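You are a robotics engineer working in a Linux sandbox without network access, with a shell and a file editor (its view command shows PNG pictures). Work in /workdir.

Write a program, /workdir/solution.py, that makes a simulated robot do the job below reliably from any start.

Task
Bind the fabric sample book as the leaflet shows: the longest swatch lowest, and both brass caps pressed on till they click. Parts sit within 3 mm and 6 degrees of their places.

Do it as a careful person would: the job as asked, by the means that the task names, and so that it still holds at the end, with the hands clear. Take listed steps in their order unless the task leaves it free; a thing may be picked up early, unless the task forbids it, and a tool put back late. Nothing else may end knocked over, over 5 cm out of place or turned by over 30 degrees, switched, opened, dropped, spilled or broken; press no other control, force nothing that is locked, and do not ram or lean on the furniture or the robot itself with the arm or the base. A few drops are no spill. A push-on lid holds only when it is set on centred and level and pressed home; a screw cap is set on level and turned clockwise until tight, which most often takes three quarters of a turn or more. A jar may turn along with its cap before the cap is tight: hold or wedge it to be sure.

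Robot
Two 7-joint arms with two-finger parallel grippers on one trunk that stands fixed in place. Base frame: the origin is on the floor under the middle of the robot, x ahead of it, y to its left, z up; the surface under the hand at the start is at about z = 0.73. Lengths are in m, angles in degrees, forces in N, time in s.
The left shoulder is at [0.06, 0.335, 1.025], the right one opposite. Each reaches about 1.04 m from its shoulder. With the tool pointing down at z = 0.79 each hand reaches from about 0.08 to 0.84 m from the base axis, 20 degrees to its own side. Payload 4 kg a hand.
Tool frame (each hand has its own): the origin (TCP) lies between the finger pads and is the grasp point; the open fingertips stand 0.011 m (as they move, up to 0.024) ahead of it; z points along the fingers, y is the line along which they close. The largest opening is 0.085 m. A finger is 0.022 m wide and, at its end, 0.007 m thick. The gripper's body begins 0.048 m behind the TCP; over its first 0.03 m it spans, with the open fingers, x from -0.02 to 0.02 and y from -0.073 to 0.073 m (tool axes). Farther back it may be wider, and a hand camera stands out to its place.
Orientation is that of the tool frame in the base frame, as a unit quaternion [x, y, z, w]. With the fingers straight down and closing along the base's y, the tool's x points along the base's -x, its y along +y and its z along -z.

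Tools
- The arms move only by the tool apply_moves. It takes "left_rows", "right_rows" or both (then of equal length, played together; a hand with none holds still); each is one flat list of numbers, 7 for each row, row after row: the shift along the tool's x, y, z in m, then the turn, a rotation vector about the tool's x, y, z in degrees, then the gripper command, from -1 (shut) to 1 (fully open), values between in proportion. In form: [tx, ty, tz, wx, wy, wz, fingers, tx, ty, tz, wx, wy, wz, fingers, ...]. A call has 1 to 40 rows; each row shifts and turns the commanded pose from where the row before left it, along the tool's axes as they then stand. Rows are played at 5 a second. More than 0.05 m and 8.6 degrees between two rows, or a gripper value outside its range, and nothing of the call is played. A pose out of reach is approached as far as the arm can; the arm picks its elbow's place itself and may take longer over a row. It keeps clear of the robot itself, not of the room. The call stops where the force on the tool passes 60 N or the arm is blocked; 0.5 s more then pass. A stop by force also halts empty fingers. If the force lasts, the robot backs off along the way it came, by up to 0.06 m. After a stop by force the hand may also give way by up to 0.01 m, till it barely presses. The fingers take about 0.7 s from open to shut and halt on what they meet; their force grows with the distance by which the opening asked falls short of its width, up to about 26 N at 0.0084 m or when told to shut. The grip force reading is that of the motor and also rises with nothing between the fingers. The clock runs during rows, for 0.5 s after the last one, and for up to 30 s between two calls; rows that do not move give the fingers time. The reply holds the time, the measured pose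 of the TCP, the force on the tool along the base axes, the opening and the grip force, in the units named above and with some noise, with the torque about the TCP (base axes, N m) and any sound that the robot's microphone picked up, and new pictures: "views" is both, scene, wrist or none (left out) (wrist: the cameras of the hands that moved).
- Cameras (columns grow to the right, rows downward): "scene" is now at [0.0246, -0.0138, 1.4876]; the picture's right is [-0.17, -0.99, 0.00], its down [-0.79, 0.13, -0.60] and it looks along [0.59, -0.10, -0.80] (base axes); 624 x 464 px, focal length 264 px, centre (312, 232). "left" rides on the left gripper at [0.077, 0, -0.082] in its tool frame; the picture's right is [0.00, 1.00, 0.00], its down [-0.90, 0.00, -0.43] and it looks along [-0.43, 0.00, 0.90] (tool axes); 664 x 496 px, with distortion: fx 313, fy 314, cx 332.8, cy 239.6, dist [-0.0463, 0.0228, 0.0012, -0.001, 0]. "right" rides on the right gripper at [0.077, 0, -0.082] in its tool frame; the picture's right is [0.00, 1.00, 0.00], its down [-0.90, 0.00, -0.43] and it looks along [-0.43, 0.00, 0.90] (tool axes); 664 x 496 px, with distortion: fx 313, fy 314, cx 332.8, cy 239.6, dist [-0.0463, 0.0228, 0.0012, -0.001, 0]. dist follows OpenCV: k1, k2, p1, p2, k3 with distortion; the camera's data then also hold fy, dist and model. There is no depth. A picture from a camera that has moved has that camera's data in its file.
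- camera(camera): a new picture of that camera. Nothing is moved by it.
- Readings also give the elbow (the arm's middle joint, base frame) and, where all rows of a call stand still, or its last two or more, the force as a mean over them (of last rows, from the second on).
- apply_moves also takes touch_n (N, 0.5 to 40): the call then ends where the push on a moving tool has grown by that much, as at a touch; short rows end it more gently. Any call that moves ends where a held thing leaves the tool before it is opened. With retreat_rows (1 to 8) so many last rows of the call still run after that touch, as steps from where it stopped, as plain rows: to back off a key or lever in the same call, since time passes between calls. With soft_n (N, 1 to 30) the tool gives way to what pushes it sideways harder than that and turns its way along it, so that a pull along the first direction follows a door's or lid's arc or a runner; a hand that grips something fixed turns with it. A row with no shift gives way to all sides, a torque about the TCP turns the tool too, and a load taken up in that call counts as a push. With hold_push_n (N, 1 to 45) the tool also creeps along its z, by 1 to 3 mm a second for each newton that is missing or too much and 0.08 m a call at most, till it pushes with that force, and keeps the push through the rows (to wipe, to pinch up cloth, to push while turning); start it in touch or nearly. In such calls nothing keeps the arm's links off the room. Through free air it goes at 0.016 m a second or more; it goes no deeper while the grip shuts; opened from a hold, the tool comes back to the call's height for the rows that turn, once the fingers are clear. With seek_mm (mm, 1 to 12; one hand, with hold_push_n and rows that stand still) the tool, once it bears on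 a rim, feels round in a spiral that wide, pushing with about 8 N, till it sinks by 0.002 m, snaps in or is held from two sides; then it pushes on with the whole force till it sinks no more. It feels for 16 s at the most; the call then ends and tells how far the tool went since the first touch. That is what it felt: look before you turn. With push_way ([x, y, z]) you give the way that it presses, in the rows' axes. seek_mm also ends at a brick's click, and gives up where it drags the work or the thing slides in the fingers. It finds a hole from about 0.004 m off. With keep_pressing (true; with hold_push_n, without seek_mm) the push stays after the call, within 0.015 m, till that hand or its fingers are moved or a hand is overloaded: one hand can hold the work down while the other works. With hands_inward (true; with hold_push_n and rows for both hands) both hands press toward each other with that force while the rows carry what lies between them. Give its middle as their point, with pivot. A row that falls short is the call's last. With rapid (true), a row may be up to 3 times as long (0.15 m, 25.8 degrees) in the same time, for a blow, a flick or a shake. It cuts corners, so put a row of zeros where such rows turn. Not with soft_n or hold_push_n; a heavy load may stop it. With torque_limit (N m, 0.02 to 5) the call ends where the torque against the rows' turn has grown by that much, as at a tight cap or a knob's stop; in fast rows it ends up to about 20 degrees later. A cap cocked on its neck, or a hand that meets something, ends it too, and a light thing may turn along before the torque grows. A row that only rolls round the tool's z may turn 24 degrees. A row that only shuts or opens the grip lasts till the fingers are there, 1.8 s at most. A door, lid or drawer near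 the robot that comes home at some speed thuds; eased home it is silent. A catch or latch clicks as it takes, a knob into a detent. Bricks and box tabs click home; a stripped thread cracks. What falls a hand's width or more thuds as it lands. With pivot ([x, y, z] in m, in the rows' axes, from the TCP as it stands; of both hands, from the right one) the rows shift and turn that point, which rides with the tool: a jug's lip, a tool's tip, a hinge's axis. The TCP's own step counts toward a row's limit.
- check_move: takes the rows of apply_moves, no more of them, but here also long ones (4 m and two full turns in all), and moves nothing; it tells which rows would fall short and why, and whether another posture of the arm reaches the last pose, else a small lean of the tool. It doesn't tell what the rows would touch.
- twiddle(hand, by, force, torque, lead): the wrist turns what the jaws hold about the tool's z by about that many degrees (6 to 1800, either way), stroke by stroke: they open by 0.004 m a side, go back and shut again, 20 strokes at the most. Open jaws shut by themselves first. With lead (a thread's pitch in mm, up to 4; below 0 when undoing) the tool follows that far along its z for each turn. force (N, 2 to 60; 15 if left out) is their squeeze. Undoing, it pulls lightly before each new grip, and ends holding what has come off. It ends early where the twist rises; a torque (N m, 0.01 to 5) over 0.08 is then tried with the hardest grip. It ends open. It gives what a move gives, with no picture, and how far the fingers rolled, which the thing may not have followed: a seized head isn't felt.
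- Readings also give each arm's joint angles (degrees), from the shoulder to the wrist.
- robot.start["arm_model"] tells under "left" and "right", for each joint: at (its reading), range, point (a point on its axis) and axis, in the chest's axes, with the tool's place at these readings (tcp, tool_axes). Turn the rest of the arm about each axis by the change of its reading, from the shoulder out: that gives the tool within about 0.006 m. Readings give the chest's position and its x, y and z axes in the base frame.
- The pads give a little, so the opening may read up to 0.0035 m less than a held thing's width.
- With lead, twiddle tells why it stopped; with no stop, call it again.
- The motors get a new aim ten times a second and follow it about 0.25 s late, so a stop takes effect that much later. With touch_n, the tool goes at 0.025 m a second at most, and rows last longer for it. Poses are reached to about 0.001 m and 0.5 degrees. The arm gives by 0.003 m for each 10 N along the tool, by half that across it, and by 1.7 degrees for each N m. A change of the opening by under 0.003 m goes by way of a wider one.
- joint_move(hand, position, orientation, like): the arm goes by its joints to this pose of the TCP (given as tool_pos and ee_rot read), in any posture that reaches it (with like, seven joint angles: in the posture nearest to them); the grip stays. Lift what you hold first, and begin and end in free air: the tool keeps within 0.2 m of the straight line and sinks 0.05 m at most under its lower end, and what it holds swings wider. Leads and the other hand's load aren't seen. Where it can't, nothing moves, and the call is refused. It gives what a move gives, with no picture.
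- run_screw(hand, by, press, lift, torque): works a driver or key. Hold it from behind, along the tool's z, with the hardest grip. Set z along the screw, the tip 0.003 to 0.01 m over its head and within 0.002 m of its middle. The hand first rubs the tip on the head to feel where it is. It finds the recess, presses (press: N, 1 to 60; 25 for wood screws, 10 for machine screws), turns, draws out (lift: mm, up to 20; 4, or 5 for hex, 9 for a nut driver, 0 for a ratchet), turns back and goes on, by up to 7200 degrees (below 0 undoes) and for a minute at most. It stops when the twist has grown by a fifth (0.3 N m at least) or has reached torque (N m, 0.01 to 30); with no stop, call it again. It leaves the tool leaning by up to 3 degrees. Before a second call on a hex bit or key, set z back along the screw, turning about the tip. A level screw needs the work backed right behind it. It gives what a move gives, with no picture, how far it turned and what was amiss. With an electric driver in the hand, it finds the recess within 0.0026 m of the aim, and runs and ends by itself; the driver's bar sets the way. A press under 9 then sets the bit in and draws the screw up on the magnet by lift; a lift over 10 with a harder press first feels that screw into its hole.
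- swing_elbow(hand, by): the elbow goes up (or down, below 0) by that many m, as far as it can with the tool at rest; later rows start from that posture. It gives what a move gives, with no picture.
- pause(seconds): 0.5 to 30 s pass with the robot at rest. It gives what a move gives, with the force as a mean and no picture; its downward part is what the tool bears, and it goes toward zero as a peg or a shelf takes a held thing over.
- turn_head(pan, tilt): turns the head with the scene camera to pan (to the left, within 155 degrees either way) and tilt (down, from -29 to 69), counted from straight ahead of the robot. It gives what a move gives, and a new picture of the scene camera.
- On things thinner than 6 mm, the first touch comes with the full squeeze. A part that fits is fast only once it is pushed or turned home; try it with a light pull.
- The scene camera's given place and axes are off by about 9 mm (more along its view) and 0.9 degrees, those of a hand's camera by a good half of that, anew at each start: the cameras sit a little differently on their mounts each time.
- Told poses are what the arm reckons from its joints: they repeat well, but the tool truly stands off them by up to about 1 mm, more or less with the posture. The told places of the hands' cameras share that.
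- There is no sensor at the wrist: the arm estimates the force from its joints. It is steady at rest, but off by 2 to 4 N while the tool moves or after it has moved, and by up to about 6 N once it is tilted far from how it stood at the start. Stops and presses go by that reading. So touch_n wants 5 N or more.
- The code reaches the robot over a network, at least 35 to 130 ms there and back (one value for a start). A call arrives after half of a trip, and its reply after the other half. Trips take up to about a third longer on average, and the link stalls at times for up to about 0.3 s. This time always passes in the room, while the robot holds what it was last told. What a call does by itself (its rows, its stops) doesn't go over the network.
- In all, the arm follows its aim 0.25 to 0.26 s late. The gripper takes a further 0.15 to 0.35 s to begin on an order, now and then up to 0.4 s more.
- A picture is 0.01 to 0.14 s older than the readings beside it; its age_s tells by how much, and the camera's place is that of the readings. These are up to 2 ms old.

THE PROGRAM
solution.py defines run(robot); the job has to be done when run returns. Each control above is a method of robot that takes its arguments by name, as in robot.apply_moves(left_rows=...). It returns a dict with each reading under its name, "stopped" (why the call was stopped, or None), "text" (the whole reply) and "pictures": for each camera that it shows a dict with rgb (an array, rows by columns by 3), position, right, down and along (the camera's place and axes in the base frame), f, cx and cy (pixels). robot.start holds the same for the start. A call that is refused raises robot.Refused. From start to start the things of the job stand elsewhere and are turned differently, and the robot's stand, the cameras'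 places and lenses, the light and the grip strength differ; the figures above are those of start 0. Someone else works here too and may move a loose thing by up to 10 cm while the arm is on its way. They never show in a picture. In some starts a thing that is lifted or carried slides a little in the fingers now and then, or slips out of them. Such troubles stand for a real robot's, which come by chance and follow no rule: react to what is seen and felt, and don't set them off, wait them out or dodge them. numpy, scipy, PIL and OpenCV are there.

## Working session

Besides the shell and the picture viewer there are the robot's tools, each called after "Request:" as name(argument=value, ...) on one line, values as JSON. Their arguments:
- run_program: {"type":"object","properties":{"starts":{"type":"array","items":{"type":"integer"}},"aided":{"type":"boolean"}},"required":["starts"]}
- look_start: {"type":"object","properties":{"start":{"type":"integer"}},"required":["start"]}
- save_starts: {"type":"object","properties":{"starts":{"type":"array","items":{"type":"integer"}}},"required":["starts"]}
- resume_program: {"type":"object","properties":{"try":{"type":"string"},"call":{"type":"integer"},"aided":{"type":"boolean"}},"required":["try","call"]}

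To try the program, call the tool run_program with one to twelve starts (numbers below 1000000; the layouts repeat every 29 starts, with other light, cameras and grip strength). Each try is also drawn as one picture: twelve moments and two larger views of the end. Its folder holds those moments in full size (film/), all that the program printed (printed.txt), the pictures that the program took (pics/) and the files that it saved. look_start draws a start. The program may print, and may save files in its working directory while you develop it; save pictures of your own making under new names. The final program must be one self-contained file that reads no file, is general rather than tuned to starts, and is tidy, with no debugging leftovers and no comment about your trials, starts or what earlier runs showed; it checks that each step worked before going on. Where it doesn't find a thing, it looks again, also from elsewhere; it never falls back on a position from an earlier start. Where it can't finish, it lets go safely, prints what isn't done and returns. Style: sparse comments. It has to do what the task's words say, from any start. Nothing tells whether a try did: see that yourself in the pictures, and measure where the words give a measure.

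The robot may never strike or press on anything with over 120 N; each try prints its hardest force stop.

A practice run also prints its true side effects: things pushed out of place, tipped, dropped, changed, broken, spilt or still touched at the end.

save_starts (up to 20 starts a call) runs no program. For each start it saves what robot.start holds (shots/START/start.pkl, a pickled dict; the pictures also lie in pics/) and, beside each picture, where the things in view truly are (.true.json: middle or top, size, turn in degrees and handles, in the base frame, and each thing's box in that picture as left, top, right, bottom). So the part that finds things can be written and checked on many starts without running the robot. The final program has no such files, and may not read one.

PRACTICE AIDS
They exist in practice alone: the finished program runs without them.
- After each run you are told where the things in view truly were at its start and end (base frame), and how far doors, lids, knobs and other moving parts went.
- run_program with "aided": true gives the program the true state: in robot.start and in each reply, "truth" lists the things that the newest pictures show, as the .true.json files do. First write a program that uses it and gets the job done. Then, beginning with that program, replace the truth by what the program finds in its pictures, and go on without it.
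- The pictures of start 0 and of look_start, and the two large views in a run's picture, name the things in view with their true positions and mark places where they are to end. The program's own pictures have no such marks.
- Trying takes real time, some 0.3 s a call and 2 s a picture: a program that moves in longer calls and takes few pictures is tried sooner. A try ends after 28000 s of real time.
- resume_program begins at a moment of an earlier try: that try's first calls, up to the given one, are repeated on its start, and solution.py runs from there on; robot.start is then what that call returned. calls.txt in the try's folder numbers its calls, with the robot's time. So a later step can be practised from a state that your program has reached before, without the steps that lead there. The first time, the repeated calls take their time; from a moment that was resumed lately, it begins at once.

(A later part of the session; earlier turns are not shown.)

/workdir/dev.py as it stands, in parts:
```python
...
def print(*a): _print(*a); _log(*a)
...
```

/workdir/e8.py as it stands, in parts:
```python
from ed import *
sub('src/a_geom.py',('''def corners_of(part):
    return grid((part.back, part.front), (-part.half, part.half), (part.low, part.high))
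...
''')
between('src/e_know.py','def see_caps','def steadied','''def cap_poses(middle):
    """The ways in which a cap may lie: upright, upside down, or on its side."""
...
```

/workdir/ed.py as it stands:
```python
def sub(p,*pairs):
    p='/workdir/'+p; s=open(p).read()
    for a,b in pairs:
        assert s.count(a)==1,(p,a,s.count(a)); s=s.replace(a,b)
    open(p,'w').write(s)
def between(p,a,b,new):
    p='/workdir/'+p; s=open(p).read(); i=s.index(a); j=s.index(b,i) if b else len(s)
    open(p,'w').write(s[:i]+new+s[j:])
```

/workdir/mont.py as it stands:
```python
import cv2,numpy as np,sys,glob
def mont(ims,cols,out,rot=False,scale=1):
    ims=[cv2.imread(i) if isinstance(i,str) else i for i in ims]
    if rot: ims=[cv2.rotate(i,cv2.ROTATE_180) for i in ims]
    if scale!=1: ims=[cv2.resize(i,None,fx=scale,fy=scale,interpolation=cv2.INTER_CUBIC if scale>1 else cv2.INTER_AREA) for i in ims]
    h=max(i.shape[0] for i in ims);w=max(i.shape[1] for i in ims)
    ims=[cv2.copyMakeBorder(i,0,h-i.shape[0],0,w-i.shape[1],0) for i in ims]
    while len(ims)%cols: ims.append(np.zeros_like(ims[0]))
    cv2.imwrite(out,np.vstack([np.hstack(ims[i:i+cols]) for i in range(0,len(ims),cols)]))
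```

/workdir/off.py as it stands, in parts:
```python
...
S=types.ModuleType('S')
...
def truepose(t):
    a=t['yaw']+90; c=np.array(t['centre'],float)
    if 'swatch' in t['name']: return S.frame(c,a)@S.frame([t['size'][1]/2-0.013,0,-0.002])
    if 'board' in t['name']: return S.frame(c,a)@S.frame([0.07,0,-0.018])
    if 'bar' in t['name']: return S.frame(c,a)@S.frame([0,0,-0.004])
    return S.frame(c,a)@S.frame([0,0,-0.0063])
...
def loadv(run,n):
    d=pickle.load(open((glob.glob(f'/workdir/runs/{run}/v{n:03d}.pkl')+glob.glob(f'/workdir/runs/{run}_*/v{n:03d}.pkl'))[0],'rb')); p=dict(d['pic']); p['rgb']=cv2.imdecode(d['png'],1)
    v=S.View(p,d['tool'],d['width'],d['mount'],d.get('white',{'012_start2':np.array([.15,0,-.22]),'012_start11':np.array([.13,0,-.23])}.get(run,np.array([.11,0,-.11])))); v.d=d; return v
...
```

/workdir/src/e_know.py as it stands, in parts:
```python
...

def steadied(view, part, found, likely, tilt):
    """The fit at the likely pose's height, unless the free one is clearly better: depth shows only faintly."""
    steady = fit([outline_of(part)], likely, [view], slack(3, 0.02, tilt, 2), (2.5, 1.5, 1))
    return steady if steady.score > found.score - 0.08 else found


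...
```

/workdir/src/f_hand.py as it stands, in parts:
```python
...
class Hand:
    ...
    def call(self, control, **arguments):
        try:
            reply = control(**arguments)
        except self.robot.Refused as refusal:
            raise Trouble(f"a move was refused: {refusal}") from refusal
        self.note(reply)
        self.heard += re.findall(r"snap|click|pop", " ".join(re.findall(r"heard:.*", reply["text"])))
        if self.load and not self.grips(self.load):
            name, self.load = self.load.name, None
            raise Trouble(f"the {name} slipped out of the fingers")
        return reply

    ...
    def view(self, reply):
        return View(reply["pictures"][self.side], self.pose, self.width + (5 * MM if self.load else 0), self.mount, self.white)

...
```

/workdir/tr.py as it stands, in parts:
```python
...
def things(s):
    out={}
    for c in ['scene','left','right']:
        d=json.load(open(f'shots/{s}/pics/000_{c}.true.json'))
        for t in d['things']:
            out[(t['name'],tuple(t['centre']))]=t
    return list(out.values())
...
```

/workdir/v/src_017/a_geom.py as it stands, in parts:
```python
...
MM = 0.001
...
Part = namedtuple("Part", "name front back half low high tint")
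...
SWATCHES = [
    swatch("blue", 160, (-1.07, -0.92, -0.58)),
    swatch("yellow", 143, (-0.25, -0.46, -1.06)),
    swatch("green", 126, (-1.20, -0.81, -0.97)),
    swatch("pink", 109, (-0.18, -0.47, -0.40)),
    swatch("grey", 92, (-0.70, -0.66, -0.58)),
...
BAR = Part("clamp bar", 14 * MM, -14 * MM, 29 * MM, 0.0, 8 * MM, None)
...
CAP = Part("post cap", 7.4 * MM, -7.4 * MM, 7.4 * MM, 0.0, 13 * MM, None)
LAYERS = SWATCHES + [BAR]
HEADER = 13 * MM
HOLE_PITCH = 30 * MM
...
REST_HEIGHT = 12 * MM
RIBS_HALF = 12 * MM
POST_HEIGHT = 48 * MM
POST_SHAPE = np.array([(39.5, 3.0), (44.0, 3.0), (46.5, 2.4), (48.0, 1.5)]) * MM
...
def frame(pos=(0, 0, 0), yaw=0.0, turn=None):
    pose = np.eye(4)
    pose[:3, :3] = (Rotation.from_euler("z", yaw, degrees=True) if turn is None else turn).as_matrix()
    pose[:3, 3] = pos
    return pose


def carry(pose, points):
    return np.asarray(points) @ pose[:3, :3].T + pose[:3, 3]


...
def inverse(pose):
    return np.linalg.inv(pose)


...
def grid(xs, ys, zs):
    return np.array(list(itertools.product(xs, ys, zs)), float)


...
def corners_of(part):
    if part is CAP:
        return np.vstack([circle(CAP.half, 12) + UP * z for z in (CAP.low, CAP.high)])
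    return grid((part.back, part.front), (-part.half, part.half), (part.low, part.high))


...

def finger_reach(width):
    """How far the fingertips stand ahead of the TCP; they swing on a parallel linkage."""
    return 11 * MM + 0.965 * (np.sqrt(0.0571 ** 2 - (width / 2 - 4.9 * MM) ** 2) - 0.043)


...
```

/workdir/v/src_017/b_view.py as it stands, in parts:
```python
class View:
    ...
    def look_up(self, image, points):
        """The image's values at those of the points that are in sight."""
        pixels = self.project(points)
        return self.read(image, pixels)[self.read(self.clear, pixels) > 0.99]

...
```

Request:
resume_program(try="019_start31", call=79, aided=true)

```text
start 31: the program ran to its end; ended at 178 s after 30 calls; force stops 0; side effects: none; picture: runs/020_start31/film.png
truly, at the start (base frame, m): sample book back board middle [0.67, -0.061, 0.76], turned -90.0 degrees; blue twill swatch middle [0.664, -0.173, 0.744], turned -79.0 degrees; yellow tweed swatch middle [0.653, 0.114, 0.744], turned -90.0 degrees; green velvet swatch middle [0.538, -0.274, 0.744], turned -79.0 degrees; pink linen swatch middle [0.497, 0.037, 0.744], turned -90.0 degrees; grey wool swatch middle [0.488, 0.113, 0.744], turned -90.0 degrees; red canvas swatch middle [0.675, -0.248, 0.744], turned -79.0 degrees; teal corduroy swatch middle [0.504, -0.203, 0.744], turned -79.0 degrees; sample book clamp bar middle [0.614, 0.038, 0.746], turned -90.0 degrees; brass post cap middle [0.596, 0.167, 0.736], turned 0.0 degrees; brass post cap middle [0.497, -0.058, 0.736], turned 171.0 degrees; ribbed card rest middle [0.61, -0.222, 0.736], turned -79.0 degrees; black screw foot middle [0.665, -0.485, 0.841], turned -90.0 degrees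; brass leg ferrule middle [0.665, -0.485, 0.826], turned -90.0 degrees; white leg bead middle [0.665, -0.485, 0.815], turned -90.0 degrees; grey leg baluster middle [0.665, -0.485, 0.796], turned -90.0 degrees
truly, at the end (base frame, m): sample book back board middle [0.617, -0.062, 0.76], turned -89.0 degrees; blue twill swatch middle [0.671, -0.13, 0.735], turned -82.0 degrees; yellow tweed swatch middle [0.653, 0.114, 0.744], turned -90.0 degrees; green velvet swatch middle [0.551, -0.271, 0.744], turned -80.0 degrees; pink linen swatch middle [0.497, 0.037, 0.744], turned -90.0 degrees; grey wool swatch middle [0.488, 0.113, 0.744], turned -90.0 degrees; red canvas swatch middle [0.689, -0.245, 0.744], turned -80.0 degrees; teal corduroy swatch middle [0.518, -0.2, 0.744], turned -79.0 degrees; sample book clamp bar middle [0.614, 0.038, 0.746], turned -90.0 degrees; brass post cap middle [0.596, 0.167, 0.736], turned 0.0 degrees; brass post cap middle [0.497, -0.058, 0.736], turned 171.0 degrees; ribbed card rest middle [0.623, -0.219, 0.736], turned -80.0 degrees; sample book leaflet middle [0.892, -0.048, 0.863], turned -90.0 degrees; new beech bobbin middle [0.725, -0.355, 0.742], turned -90.0 degrees; ribbed card rest middle [0.584, 0.076, 0.736], turned -90.0 degrees; white leg bead middle [0.665, -0.485, 0.815], turned -90.0 degrees
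    [('sample book ', [0.617, -0.062, 0.76], 1.0, 0), ('blue twill s', [0.657, -0.133, 0.735], 9.0, 5), ('teal corduro', [0.504, -0.203, 0.744], 11.0, 0), ('ribbed card ', [0.61, -0.222, 0.736], 11.0, 0), ('ribbed card ', [0.584, 0.076, 0.736], 0.0, 0)]
short 0.004593909237974536
False [-0.029 -0.005 -0.   ] [1.3, -1.1, 4.6]
    [('sample book ', [0.617, -0.062, 0.76], 1.0, 0), ('blue twill s', [0.647, -0.134, 0.735], 9.0, 5), ('teal corduro', [0.495, -0.206, 0.744], 11.0, 0), ('ribbed card ', [0.601, -0.224, 0.736], 11.0, 0), ('ribbed card ', [0.584, 0.076, 0.736], 0.0, 0)]
short 0.004893909237974503
False [ 0.03   0.004 -0.   ] [-3.7, -1.6, 7.4]
    [('sample book ', [0.617, -0.062, 0.76], 1.0, 0), ('blue twill s', [0.671, -0.131, 0.735], 8.0, 5), ('teal corduro', [0.517, -0.201, 0.744], 10.0, 0), ('ribbed card ', [0.623, -0.22, 0.736], 10.0, 0), ('ribbed card ', [0.584, 0.076, 0.736], 0.0, 0)]
short 0.004393909237974447
False [-0.001  0.011 -0.001] [0.7, -4.2, 5.9]
    [('sample book ', [0.617, -0.062, 0.76], 1.0, 0), ('blue twill s', [0.671, -0.129, 0.735], 9.0, 5), ('teal corduro', [0.518, -0.2, 0.744], 11.0, 0), ('ribbed card ', [0.623, -0.219, 0.736], 11.0, 0), ('ribbed card ', [0.584, 0.076, 0.736], 0.0, 0)]
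short 0.004493909237974436
False [ 0.002 -0.007 -0.   ] [-1.2, -0.2, 5.1]
    [('sample book ', [0.617, -0.062, 0.76], 1.0, 0), ('blue twill s', [0.671, -0.13, 0.735], 8.0, 5), ('teal corduro', [0.518, -0.2, 0.744], 11.0, 0), ('ribbed card ', [0.623, -0.219, 0.736], 10.0, 0), ('ribbed card ', [0.584, 0.076, 0.736], 0.0, 0)]
```

```bash
cd /workdir && for f in runs/01[0-9]_*/log.txt; do grep -A8 -E "slipped|PRACTICE drop of the (.*swatch|clamp)" $f | grep -E "slipped|PRACTICE|MOVED" | sed -E "s/Trying again to .*: //; s/ out of the fingers//" | tr '\n' ' ' | sed -E "s/(the [a-z]+ [a-z]+ slipped|PRACTICE)/\n$(basename $(dirname $f)) \1/g" | cut -c1-190; done | grep -v '^$'
```

```text
012_start10 the grey swatch slipped. 
012_start4 the red swatch slipped. 
013_start6 the yellow swatch slipped. 
013_start8 the yellow swatch slipped.   MOVED yellow tweed swatch [0.609 0.082 0.744] -> [0.616 0.078 0.744] 0.0 0 
014_start16 the yellow swatch slipped.   MOVED yellow tweed swatch [0.621 0.119 0.744] -> [ 0.601 -0.051  0.749] -1.0 0 
014_start16 the yellow swatch slipped. 
014_start22 the grey swatch slipped.   MOVED grey wool swatch [0.519 0.214 0.744] -> [0.592 0.129 0.748] -2.0 5 
014_start8 the blue swatch slipped. 
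014_start8 the yellow swatch slipped. 
014_start8 the pink swatch slipped.   MOVED pink linen swatch [ 0.456 -0.001  0.744] -> [ 0.633 -0.107  0.758] -2.0 0 
015_start28 the pink swatch slipped.   MOVED pink linen swatch [0.483 0.04  0.744] -> [ 0.632 -0.046  0.758] 4.0 0 
015_start4 the yellow swatch slipped.   MOVED yellow tweed swatch [0.654 0.173 0.744] -> [0.664 0.172 0.744] 0.0 0 
015_start4 the post cap slipped.   MOVED brass post cap [0.712 0.018 0.791] -> [ 0.641 -0.113  0.741] 49.0 88 
016_start30 the blue swatch slipped.   MOVED blue twill swatch [ 0.668 -0.168  0.744] -> [ 0.643 -0.131  0.741] 6.0 3 
016_start60 the red swatch slipped. 
016_start90 the blue swatch slipped. 
016_start90 the blue swatch slipped. 
016_start90 the blue swatch slipped.   MOVED blue twill swatch [ 0.685 -0.049  0.744] -> [ 0.69  -0.045  0.744] 5.0 0 
016_start90 the red swatch slipped.   MOVED red canvas swatch [ 0.687 -0.125  0.744] -> [ 0.684 -0.077  0.741] 0.0 11 
019_start25 PRACTICE drop of the green swatch in row 2 of 6.   MOVED green velvet swatch [ 0.573 -0.136  0.744] -> [ 0.564 -0.03   0.742] -2.0 23 
019_start31 PRACTICE drop of the blue swatch in row 0 of 4.   MOVED blue twill swatch [ 0.664 -0.173  0.744] -> [ 0.657 -0.133  0.735] 9.0 5 
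019_start32 PRACTICE drop of the yellow swatch in row 3 of 5. 
019_start32 the green swatch slipped. 
019_start32 PRACTICE drop of the pink swatch in row 3 of 5.   MOVED pink linen swatch [0.536 0.138 0.744] -> [0.655 0.056 0.758] 0.0 0 
019_start32 PRACTICE drop of the red swatch in row 3 of 4. 
019_start32 PRACTICE drop of the teal swatch in row 0 of 3. 
019_start32 PRACTICE drop of the clamp bar in row 0 of 3. 
019_start33 PRACTICE drop of the pink swatch in row 1 of 6.   MOVED pink linen swatch [0.503 0.085 0.744] -> [0.576 0.043 0.75 ] 1.0 15 
019_start33 PRACTICE drop of the clamp bar in row 2 of 3. 
```

```bash
cd /workdir && cat tr.py; cat > t24.py <<'E'
from off import *
for s in range(29):
    T=things(s)
    T=list(T.values()) if isinstance(T,dict) else T
    R=[];seen=[]
    for t in T:
        if 'rest' in t['name'] and not any(np.linalg.norm(np.subtract(t['centre'],c))<.01 for c in seen): seen.append(t['centre']); R.append(t)
    L=[t for t in T if t['name']=='sample book leaflet']; B=[t for t in T if 'back board' in t['name']][0]
    foot=L[0]['centre'][0]-L[0]['size'][1]/2 if L else np.nan
    out=f"{s:2} foot {foot:.3f} board x {B['centre'][0]:.3f} yaw {B['yaw']+90:4.0f}"
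    Bp=S.frame(B['centre'],B['yaw']+90)
    for r in sorted(R,key=lambda r:r['centre'][1]):
        P=S.frame(r['centre'],r['yaw']+90); sg=np.sign(B['centre'][1]-r['centre'][1])
        ends=S.carry(P,[[.15,.05*sg,0],[-.15,.05*sg,0]]); mid=S.carry(P,[[.15,0,0],[-.15,0,0]])
        c=S.carry(S.inverse(P)@Bp,S.grid((-.088,.088),(-.035,.035),[0]))[:,1]*sg-.05
        out+=f" | {r['size'][:2]} far gap {1000*(foot-ends[0,0]):3.0f}/{1000*(foot-mid[0,0]):3.0f} near {ends[1,0]:.3f} chan {np.round(np.sort(c)[:2]*1000)}"
    print(out)
E
python t24.py
```

```text
import json,pickle,sys
def things(s):
    out={}
    for c in ['scene','left','right']:
        d=json.load(open(f'shots/{s}/pics/000_{c}.true.json'))
        for t in d['things']:
            out[(t['name'],tuple(t['centre']))]=t
    return list(out.values())
if __name__=='__main__':
  for s in range(29):
    st=pickle.load(open(f'shots/{s}/start.pkl','rb'))
    print('==',s,st['left_tool_pos'],st['right_tool_pos'],st['head pan, tilt'],st['chest position'])
    for t in things(s):
        if s<4 or any(k in t['name'] for k in ['board','rest','post cap','bar']):
            print('   ',t['name'],t['centre'],t['size'],t['yaw'])
 0 foot nan board x 0.692 yaw    0 | [0.128, 0.3] far gap nan/nan near 0.491 chan [32. 38.] | [0.128, 0.3] far gap nan/nan near 0.513 chan [41. 53.]
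 1 foot nan board x 0.616 yaw   -1 | [0.128, 0.3] far gap nan/nan near 0.457 chan [48. 78.] | [0.128, 0.3] far gap nan/nan near 0.460 chan [62. 77.]
 2 foot nan board x 0.670 yaw    0 | [0.128, 0.3] far gap nan/nan near 0.453 chan [45. 79.] | [0.128, 0.3] far gap nan/nan near 0.434 chan [52. 52.]
 3 foot nan board x 0.659 yaw   -1 | [0.128, 0.3] far gap nan/nan near 0.473 chan [49. 61.]
 4 foot nan board x 0.642 yaw    0 | [0.128, 0.3] far gap nan/nan near 0.471 chan [30. 30.] | [0.128, 0.3] far gap nan/nan near 0.441 chan [40. 53.]
 5 foot nan board x 0.649 yaw    5 | [0.128, 0.3] far gap nan/nan near 0.475 chan [79. 98.] | [0.128, 0.3] far gap nan/nan near 0.474 chan [52. 65.]
 6 foot nan board x 0.642 yaw    0 | [0.128, 0.3] far gap nan/nan near 0.470 chan [41. 41.] | [0.128, 0.3] far gap nan/nan near 0.461 chan [41. 41.]
 7 foot nan board x 0.721 yaw    4 | [0.128, 0.3] far gap nan/nan near 0.510 chan [55. 86.] | [0.128, 0.3] far gap nan/nan near 0.520 chan [32. 44.]
 8 foot nan board x 0.633 yaw   -1 | [0.128, 0.3] far gap nan/nan near 0.420 chan [31. 35.] | [0.128, 0.3] far gap nan/nan near 0.394 chan [61. 73.]
 9 foot nan board x 0.671 yaw    5 | [0.128, 0.3] far gap nan/nan near 0.444 chan [45. 45.] | [0.128, 0.3] far gap nan/nan near 0.470 chan [67. 83.]
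10 foot nan board x 0.621 yaw  181 | [0.128, 0.3] far gap nan/nan near 0.471 chan [32. 42.] | [0.128, 0.3] far gap nan/nan near 0.443 chan [41. 45.]
11 foot nan board x 0.661 yaw    0 | [0.128, 0.3] far gap nan/nan near 0.520 chan [51. 51.] | [0.128, 0.3] far gap nan/nan near 0.508 chan [35. 41.]
12 foot nan board x 0.706 yaw    5 | [0.128, 0.3] far gap nan/nan near 0.497 chan [30. 46.] | [0.128, 0.3] far gap nan/nan near 0.510 chan [60. 63.]
13 foot nan board x 0.647 yaw    0 | [0.128, 0.3] far gap nan/nan near 0.470 chan [30. 30.]
14 foot nan board x 0.730 yaw   13 | [0.128, 0.3] far gap nan/nan near 0.488 chan [39. 79.] | [0.128, 0.3] far gap nan/nan near 0.520 chan [42. 82.]
15 foot nan board x 0.719 yaw   -2 | [0.128, 0.3] far gap nan/nan near 0.545 chan [44. 50.] | [0.128, 0.3] far gap nan/nan near 0.559 chan [36. 45.]
16 foot nan board x 0.611 yaw    0 | [0.128, 0.3] far gap nan/nan near 0.402 chan [41. 56.] | [0.128, 0.3] far gap nan/nan near 0.401 chan [47. 47.]
17 foot nan board x 0.642 yaw  -10 | [0.128, 0.3] far gap nan/nan near 0.456 chan [31. 62.] | [0.128, 0.3] far gap nan/nan near 0.474 chan [35. 72.]
18 foot nan board x 0.682 yaw    3 | [0.128, 0.3] far gap nan/nan near 0.524 chan [39. 58.] | [0.128, 0.3] far gap nan/nan near 0.524 chan [42. 54.]
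19 foot nan board x 0.741 yaw   -1 | [0.128, 0.3] far gap nan/nan near 0.520 chan [41. 45.]
20 foot nan board x 0.635 yaw    0 | [0.128, 0.3] far gap nan/nan near 0.458 chan [42. 42.] | [0.128, 0.3] far gap nan/nan near 0.470 chan [42. 42.]
21 foot nan board x 0.642 yaw    0
22 foot nan board x 0.642 yaw    0 | [0.128, 0.3] far gap nan/nan near 0.442 chan [37. 43.]
23 foot nan board x 0.706 yaw   -3 | [0.128, 0.3] far gap nan/nan near 0.505 chan [57. 96.] | [0.128, 0.3] far gap nan/nan near 0.520 chan [36. 46.]
24 foot nan board x 0.579 yaw   -2 | [0.128, 0.3] far gap nan/nan near 0.423 chan [57. 66.] | [0.128, 0.3] far gap nan/nan near 0.404 chan [47. 53.]
25 foot nan board x 0.564 yaw   -5 | [0.128, 0.3] far gap nan/nan near 0.506 chan [46. 55.] | [0.128, 0.3] far gap nan/nan near 0.522 chan [51. 60.]
26 foot nan board x 0.696 yaw    5 | [0.128, 0.3] far gap nan/nan near 0.508 chan [74. 80.] | [0.128, 0.3] far gap nan/nan near 0.530 chan [35. 48.]
27 foot nan board x 0.643 yaw    2 | [0.128, 0.3] far gap nan/nan near 0.463 chan [40. 46.]
28 foot nan board x 0.630 yaw    0 | [0.128, 0.3] far gap nan/nan near 0.406 chan [66. 93.] | [0.128, 0.3] far gap nan/nan near 0.420 chan [39. 39.]
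```

```bash
cd /workdir && python - <<'E'
from ed import *
sub('src/a_geom.py',
('''LAYERS = SWATCHES + [BAR]
''','''POSTS = Part("posts", 3 * MM, -3 * MM, 18 * MM, 0.0, 10 * MM, None)
REST = Part("rest", 150 * MM, -150 * MM, 64 * MM, -12 * MM, -9 * MM, None)
RIBS = Part("ribs", 150 * MM, -150 * MM, 12 * MM, -9 * MM, 0.0, None)
LEAFLET = Part("leaflet", 200 * MM, 0.0, 450 * MM, -50 * MM, 0.0, None)
LAYERS = SWATCHES + [BAR]
'''),
('''RIBS_HALF = 12 * MM
''','''ROW_PITCH = 76 * MM
LEAFLET_SLANT = 68
'''),
('''def finger_reach(width):''','''def spread(part, step, height, inset=0.0):
    """Points all over the part's footprint, at this height in its frame."""
    xs, ys = (np.linspace(low + inset, high - inset, int((high - low) / step) + 2)
              for low, high in ((part.back, part.front), (-part.half, part.half)))
    return grid(xs, ys, [height])


def top_points(solids):
    """Points on the upper faces of these solids, each a part and its pose."""
    return np.vstack([carry(pose, corners_of(CAP) if part is CAP else spread(part, (20 if part is LEAFLET else 6) * MM, part.high))
                      for part, pose in solids])


def are_inside(points, solids):
    inside = np.zeros(len(points), bool)
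    for part, pose in solids:
        x, y, z = carry(inverse(pose), points).T
        inside |= (part.back < x) & (x < part.front) & (np.abs(y) < part.half) & (part.low < z) & (z < part.high)
    return inside


def finger_reach(width):'''))
between('src/e_know.py','def steadied','def steadied','''def see_leaflet(view, table, near):
    """How far ahead the white leaflet's foot stands, looking on from this point of the wooden table; or None."""
    for x in near[0] + np.arange(0.012, 0.08, MM):
        line = grid([x], near[1] + np.linspace(-0.12, 0.12, 25), [table])
        yellow = view.look_up(view.brass, line) - view.white[1] + view.white[2]
        if len(yellow) < 12:
            return None
        if np.median(yellow) < 0.13:
            return x
    return None


def rests_under(homes):
    """The rests and their ribs as solids, from the poses of the layers that lie on them."""
    solids, left = [], dict(homes)
    while left:
        pose = next(iter(left.values()))
        mates = {part: inverse(pose) @ place for part, place in left.items() if abs((inverse(pose) @ place)[1, 3]) < 1.5 * ROW_PITCH}
        ends = np.vstack([carry(place, grid((part.back, part.front), [0], [0])) for part, place in mates.items()])
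        rest = pose @ frame((ends.min(0) + ends.max(0)) * [0.5, 0.5, 0])
        solids += [(REST, rest)] + [(RIBS, rest @ frame([0, side * ROW_PITCH / 2, 0])) for side in (1, -1)]
        left = {part: place for part, place in left.items() if part not in mates}
    return solids


''')
E
cat > t25.py <<'E'
from off import *
import re,os
for d in sorted(glob.glob('runs/01[459]_start*')):
    run=os.path.basename(d); s=int(run.split('start')[1])%29
    T=things(s); far=max(S.carry(truepose(t),S.corners_of(part(t['name'].split()[0] if 'swatch' in t['name'] else 'board')))[:,0].max() for t in T if 'swatch' in t['name'] or 'back board' in t['name'])
    B=[t for t in T if 'back board' in t['name']][0]['centre']; out=[]; foot=None
    for l in open(d+'/log.txt'):
        m=re.match(r' v(\d+) \[\d+\] (\w+) (\w+)',l)
        if m and int(m[1])<19:
            v=loadv(run,int(m[1]))
            for t in v.d['truth']:
                if t['name']=='sample book leaflet': foot=t['centre'][0]-t['size'][1]/2
            if m[3]=='view_of_book' and np.any(v.d['mount']):
                x=S.see_leaflet(v,v.d['table'],[far,B[1]]); out.append(x and round((x-far)*1000))
    print(run,foot and round((foot-far)*1000),out)
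E
python t25.py
```

```text
014_start12 46 [47, 46]
014_start14 22 [25, 21, 21]
014_start15 47 [47, 48, 48]
014_start16 46 [49, 48, 48]
014_start18 29 [30, 30, 29]
014_start19 16 [17, 17]
014_start21 26 [27, 28, 28]
014_start22 39 [42, 41, 41]
014_start23 34 [36, 35, 35]
014_start25 28 [None, None, None]
014_start8 24 [24, 24, 24]
014_start9 27 [30, 28, 28]
015_start16 46 [49, 47, 47]
015_start26 26 [27, 27]
015_start27 32 [36, 35, 34]
015_start28 27 [28, 26, 26]
015_start4 32 [33, 34, 34]
015_start8 24 [23, 24, 24]
019_start25 28 [None, None, None]
019_start31 37 [38, 38, 39, 37]
019_start32 29 [30, 30, 31]
019_start33 32 [33, 34, 34]
```

```bash
cd /workdir && wc -l src/* dev.py && cat src/a_geom.py src/b_view.py
```

```text
  157 src/a_geom.py
   87 src/b_view.py
  146 src/c_fit.py
  170 src/d_find.py
  191 src/e_know.py
  218 src/f_hand.py
  119 src/g_plan.py
  524 src/h_job.py
  109 dev.py
 1721 total
"""Binds the fabric sample book: seven swatches, longest first, the clamp bar, two snap caps."""
import contextlib
import itertools
import re
from collections import namedtuple

import cv2
import numpy as np
from scipy.ndimage import maximum_filter1d
from scipy.optimize import least_squares
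from scipy.spatial.transform import Rotation

MM = 0.001
UP = np.array([0.0, 0.0, 1.0])
NOMINAL_TABLE = 0.73
CLEAR_HEIGHT = 70 * MM

# The kit. A plate's frame lies midway between its holes, on its underside, with x toward the
# header's end; the board's lies between the posts on its top; a cap's lies in its mouth.
Part = namedtuple("Part", "name front back half low high tint")


def swatch(name, length, tint):
    return Part(name + " swatch", 13 * MM, (13 - length) * MM, 25 * MM, 0.0, 4.5 * MM, tint)


# A tint is the logarithm of the fabric's colour over that of the white header card.
SWATCHES = [
    swatch("blue", 160, (-1.07, -0.92, -0.58)),
    swatch("yellow", 143, (-0.25, -0.46, -1.06)),
    swatch("green", 126, (-1.20, -0.81, -0.97)),
    swatch("pink", 109, (-0.18, -0.47, -0.40)),
    swatch("grey", 92, (-0.70, -0.66, -0.58)),
    swatch("red", 75, (-0.46, -1.15, -1.13)),
    swatch("teal", 58, (-1.33, -0.70, -0.59)),
]
BAR = Part("clamp bar", 14 * MM, -14 * MM, 29 * MM, 0.0, 8 * MM, None)
BOARD = Part("back board", 18 * MM, -158 * MM, 35 * MM, -12 * MM, 0.0, None)
CAP = Part("post cap", 7.4 * MM, -7.4 * MM, 7.4 * MM, 0.0, 13 * MM, None)
POSTS = Part("posts", 3 * MM, -3 * MM, 18 * MM, 0.0, 10 * MM, None)
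REST = Part("rest", 150 * MM, -150 * MM, 64 * MM, -12 * MM, -9 * MM, None)
RIBS = Part("ribs", 150 * MM, -150 * MM, 12 * MM, -9 * MM, 0.0, None)
LEAFLET = Part("leaflet", 200 * MM, 0.0, 450 * MM, -50 * MM, 0.0, None)
LAYERS = SWATCHES + [BAR]
HEADER = 13 * MM
HOLE_PITCH = 30 * MM
HOLES = np.array([[0, 0.5, 0], [0, -0.5, 0]]) * HOLE_PITCH
HOLE_RADIUS = 3.5 * MM
BAR_ROUNDING = 0.25 * MM
REST_HEIGHT = 12 * MM
ROW_PITCH = 76 * MM
LEAFLET_SLANT = 68
POST_HEIGHT = 48 * MM
POST_SHAPE = np.array([(39.5, 3.0), (44.0, 3.0), (46.5, 2.4), (48.0, 1.5)]) * MM
CAP_SHAPE = np.array([(0.0, 7.4), (10.5, 7.4), (12.0, 6.3), (13.0, 3.0)]) * MM

# A finger's sections: distance from its tip, half width and thickness.
FINGER = np.array([(0, 11, 7), (19, 11, 11), (36, 14, 14), (45, 19, 31), (75, 19, 36)]) * MM


def frame(pos=(0, 0, 0), yaw=0.0, turn=None):
    pose = np.eye(4)
    pose[:3, :3] = (Rotation.from_euler("z", yaw, degrees=True) if turn is None else turn).as_matrix()
    pose[:3, 3] = pos
    return pose


def carry(pose, points):
    return np.asarray(points) @ pose[:3, :3].T + pose[:3, 3]


def shifted(pose, by):
    return frame(by) @ pose


def inverse(pose):
    return np.linalg.inv(pose)


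def rotation(pose):
    return Rotation.from_matrix(pose[:3, :3])


def yaw_of(pose):
    return float(np.degrees(np.arctan2(pose[1, 0], pose[0, 0])))


def tilt_of(pose):
    return float(np.degrees(np.arccos(np.clip(pose[2, 2], -1, 1))))


def wrap(angle, period=360.0):
    return (angle + period / 2) % period - period / 2


def gap(one, other):
    return float(np.linalg.norm(one[:3, 3] - other[:3, 3]))


def angle_between(one, other):
    return float(np.degrees((rotation(one).inv() * rotation(other)).magnitude()))


def grid(xs, ys, zs):
    return np.array(list(itertools.product(xs, ys, zs)), float)


def circle(radius, count):
    angles = np.arange(count) * 2 * np.pi / count
    return radius * np.stack([np.cos(angles), np.sin(angles), 0 * angles], 1)


def corners_of(part):
    if part is CAP:
        return np.vstack([circle(CAP.half, 12) + UP * z for z in (CAP.low, CAP.high)])
    return grid((part.back, part.front), (-part.half, part.half), (part.low, part.high))


def middle_of(part, pose):
    return carry(pose, [(part.front + part.back) / 2, 0, (part.low + part.high) / 2])


def spread(part, step, height, inset=0.0):
    """Points all over the part's footprint, at this height in its frame."""
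    xs, ys = (np.linspace(low + inset, high - inset, int((high - low) / step) + 2)
              for low, high in ((part.back, part.front), (-part.half, part.half)))
    return grid(xs, ys, [height])


def top_points(solids):
    """Points on the upper faces of these solids, each a part and its pose."""
    return np.vstack([carry(pose, corners_of(CAP) if part is CAP else spread(part, (20 if part is LEAFLET else 6) * MM, part.high))
                      for part, pose in solids])


def are_inside(points, solids):
    inside = np.zeros(len(points), bool)
    for part, pose in solids:
        x, y, z = carry(inverse(pose), points).T
        inside |= (part.back < x) & (x < part.front) & (np.abs(y) < part.half) & (part.low < z) & (z < part.high)
    return inside


def finger_reach(width):
    """How far the fingertips stand ahead of the TCP; they swing on a parallel linkage."""
    return 11 * MM + 0.965 * (np.sqrt(0.0571 ** 2 - (width / 2 - 4.9 * MM) ** 2) - 0.043)


def finger_boxes(width):
    """Corner points of convex pieces that cover both fingers, in the tool frame."""
    tip, boxes = finger_reach(width), []
    for side in (1, -1):
        rings = [grid((-x, x), (side * width / 2, side * (width / 2 + y)), [tip - z]) for z, x, y in FINGER]
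        boxes += [np.vstack(pair) for pair in zip(rings, rings[1:])]
    return boxes


class View:
    """One picture of a hand camera, with the correction of its mount and the colour that it gives white."""

    def __init__(self, picture, tool, width, mount, white):
        self.picture, self.tool, self.width, self.white = picture, tool, width, white
        axes = np.array([picture["right"], picture["down"], picture["along"]]).T
        self.told = frame(picture["position"], turn=Rotation.from_matrix(axes))
        self.rgb = cv2.GaussianBlur(np.asarray(picture["rgb"], np.float32), (0, 0), 0.7)
        self.colour = np.log(self.rgb + 10)
        self.brass = self.colour[..., 1] - self.colour[..., 2]
        self.set_mount(mount)

    def set_mount(self, mount):
        self.pose = self.mounted(mount)
        self.eye = self.pose[:3, 3]
        self.clear = np.ones(self.brass.shape, np.float32)
        self.clear[:3] = self.clear[-3:] = self.clear[:, :3] = self.clear[:, -3:] = 0
        body = grid((-0.02, 0.02), (-0.073, 0.073), (-0.075, -0.046))
        for box in finger_boxes(self.width) + [body]:
            self.paint(self.clear, carry(self.tool, box))
        if not np.any(mount):
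            self.clear = cv2.erode(self.clear, np.ones((15, 15), np.uint8))

    def mounted(self, mount):
        return self.told @ frame(mount[:3], turn=Rotation.from_rotvec(mount[3:]))

    def paint(self, mask, points):
        """Blanks the convex outline of these points."""
        hull = cv2.convexHull(np.round(self.project(points, lens=False)).astype(np.int32))
        cv2.fillConvexPoly(mask, hull, 0)

    def project(self, points, pose=None, lens=True):
        pose, pic = self.pose if pose is None else pose, self.picture
        local = (points - pose[:3, 3]) @ pose[:3, :3]
        depth = np.maximum(local[..., 2], 0.01)
        x, y = local[..., 0] / depth, local[..., 1] / depth
        k1, k2, p1, p2, k3 = pic.get("dist", (0,) * 5)
        r2 = np.minimum(x * x + y * y, 2.0 if lens else 1.0)
        gain = 1 + r2 * (k1 + r2 * (k2 + r2 * k3))
        x, y = (x * gain + 2 * p1 * x * y + p2 * (r2 + 2 * x * x), y * gain + p1 * (r2 + 2 * y * y) + 2 * p2 * x * y)
        return np.stack([pic["f"] * x + pic["cx"], pic.get("fy", pic["f"]) * y + pic["cy"]], -1)

    def pixel_size(self, point):
        return float(np.linalg.norm(point - self.eye)) / self.picture["f"]

    def read(self, image, pixels):
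        flat = np.asarray(pixels, np.float32).reshape(-1, pixels.shape[-2], 2)
        values = cv2.remap(image, flat, None, cv2.INTER_LINEAR, borderMode=cv2.BORDER_REPLICATE)
        return values.reshape(pixels.shape[:-1] + image.shape[2:])

    def look_up(self, image, points):
        """The image's values at those of the points that are in sight."""
        pixels = self.project(points)
        return self.read(image, pixels)[self.read(self.clear, pixels) > 0.99]

    def raised(self, point, height):
        """The point at this height on the line of sight through the given one."""
        return self.eye + (point - self.eye) * (height - self.eye[2]) / (point[2] - self.eye[2])


class Plan:
    """A view redrawn from straight above, true to scale at one height."""

    def __init__(self, view, height, cell):
        self.cell, self.height = cell, height
        span = min(1.25 * (view.eye[2] - height), 0.45)
        self.corner = view.eye[:2] - span
        steps = np.arange(int(2 * span / cell)) * cell
        points = np.stack(np.broadcast_arrays(self.corner[0] + steps[None], self.corner[1] + steps[:, None], height), -1)
        pixels = view.project(points)
        self.colour, self.brass = view.read(view.colour, pixels), view.read(view.brass, pixels)
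        self.clear = (view.read(view.clear, pixels) > 0.99).astype(np.uint8)

    def point(self, column, row):
        return np.array([self.corner[0] + column * self.cell, self.corner[1] + row * self.cell, self.height])

    def ring(self, image, radius, count):
        return np.stack([np.roll(image, (int(round(y)), int(round(x))), (0, 1))
                         for x, y, _ in circle(radius / self.cell, count)])

    def peaks(self, score, floor, apart, most):
        size = int(apart / self.cell) | 1
        rows, columns = np.nonzero((score > floor) & (score >= cv2.dilate(score, np.ones((size, size), np.uint8))))
        order = np.argsort(-score[rows, columns])[:most]
        return [(self.point(columns[i], rows[i]), float(score[rows[i], columns[i]])) for i in order]
```

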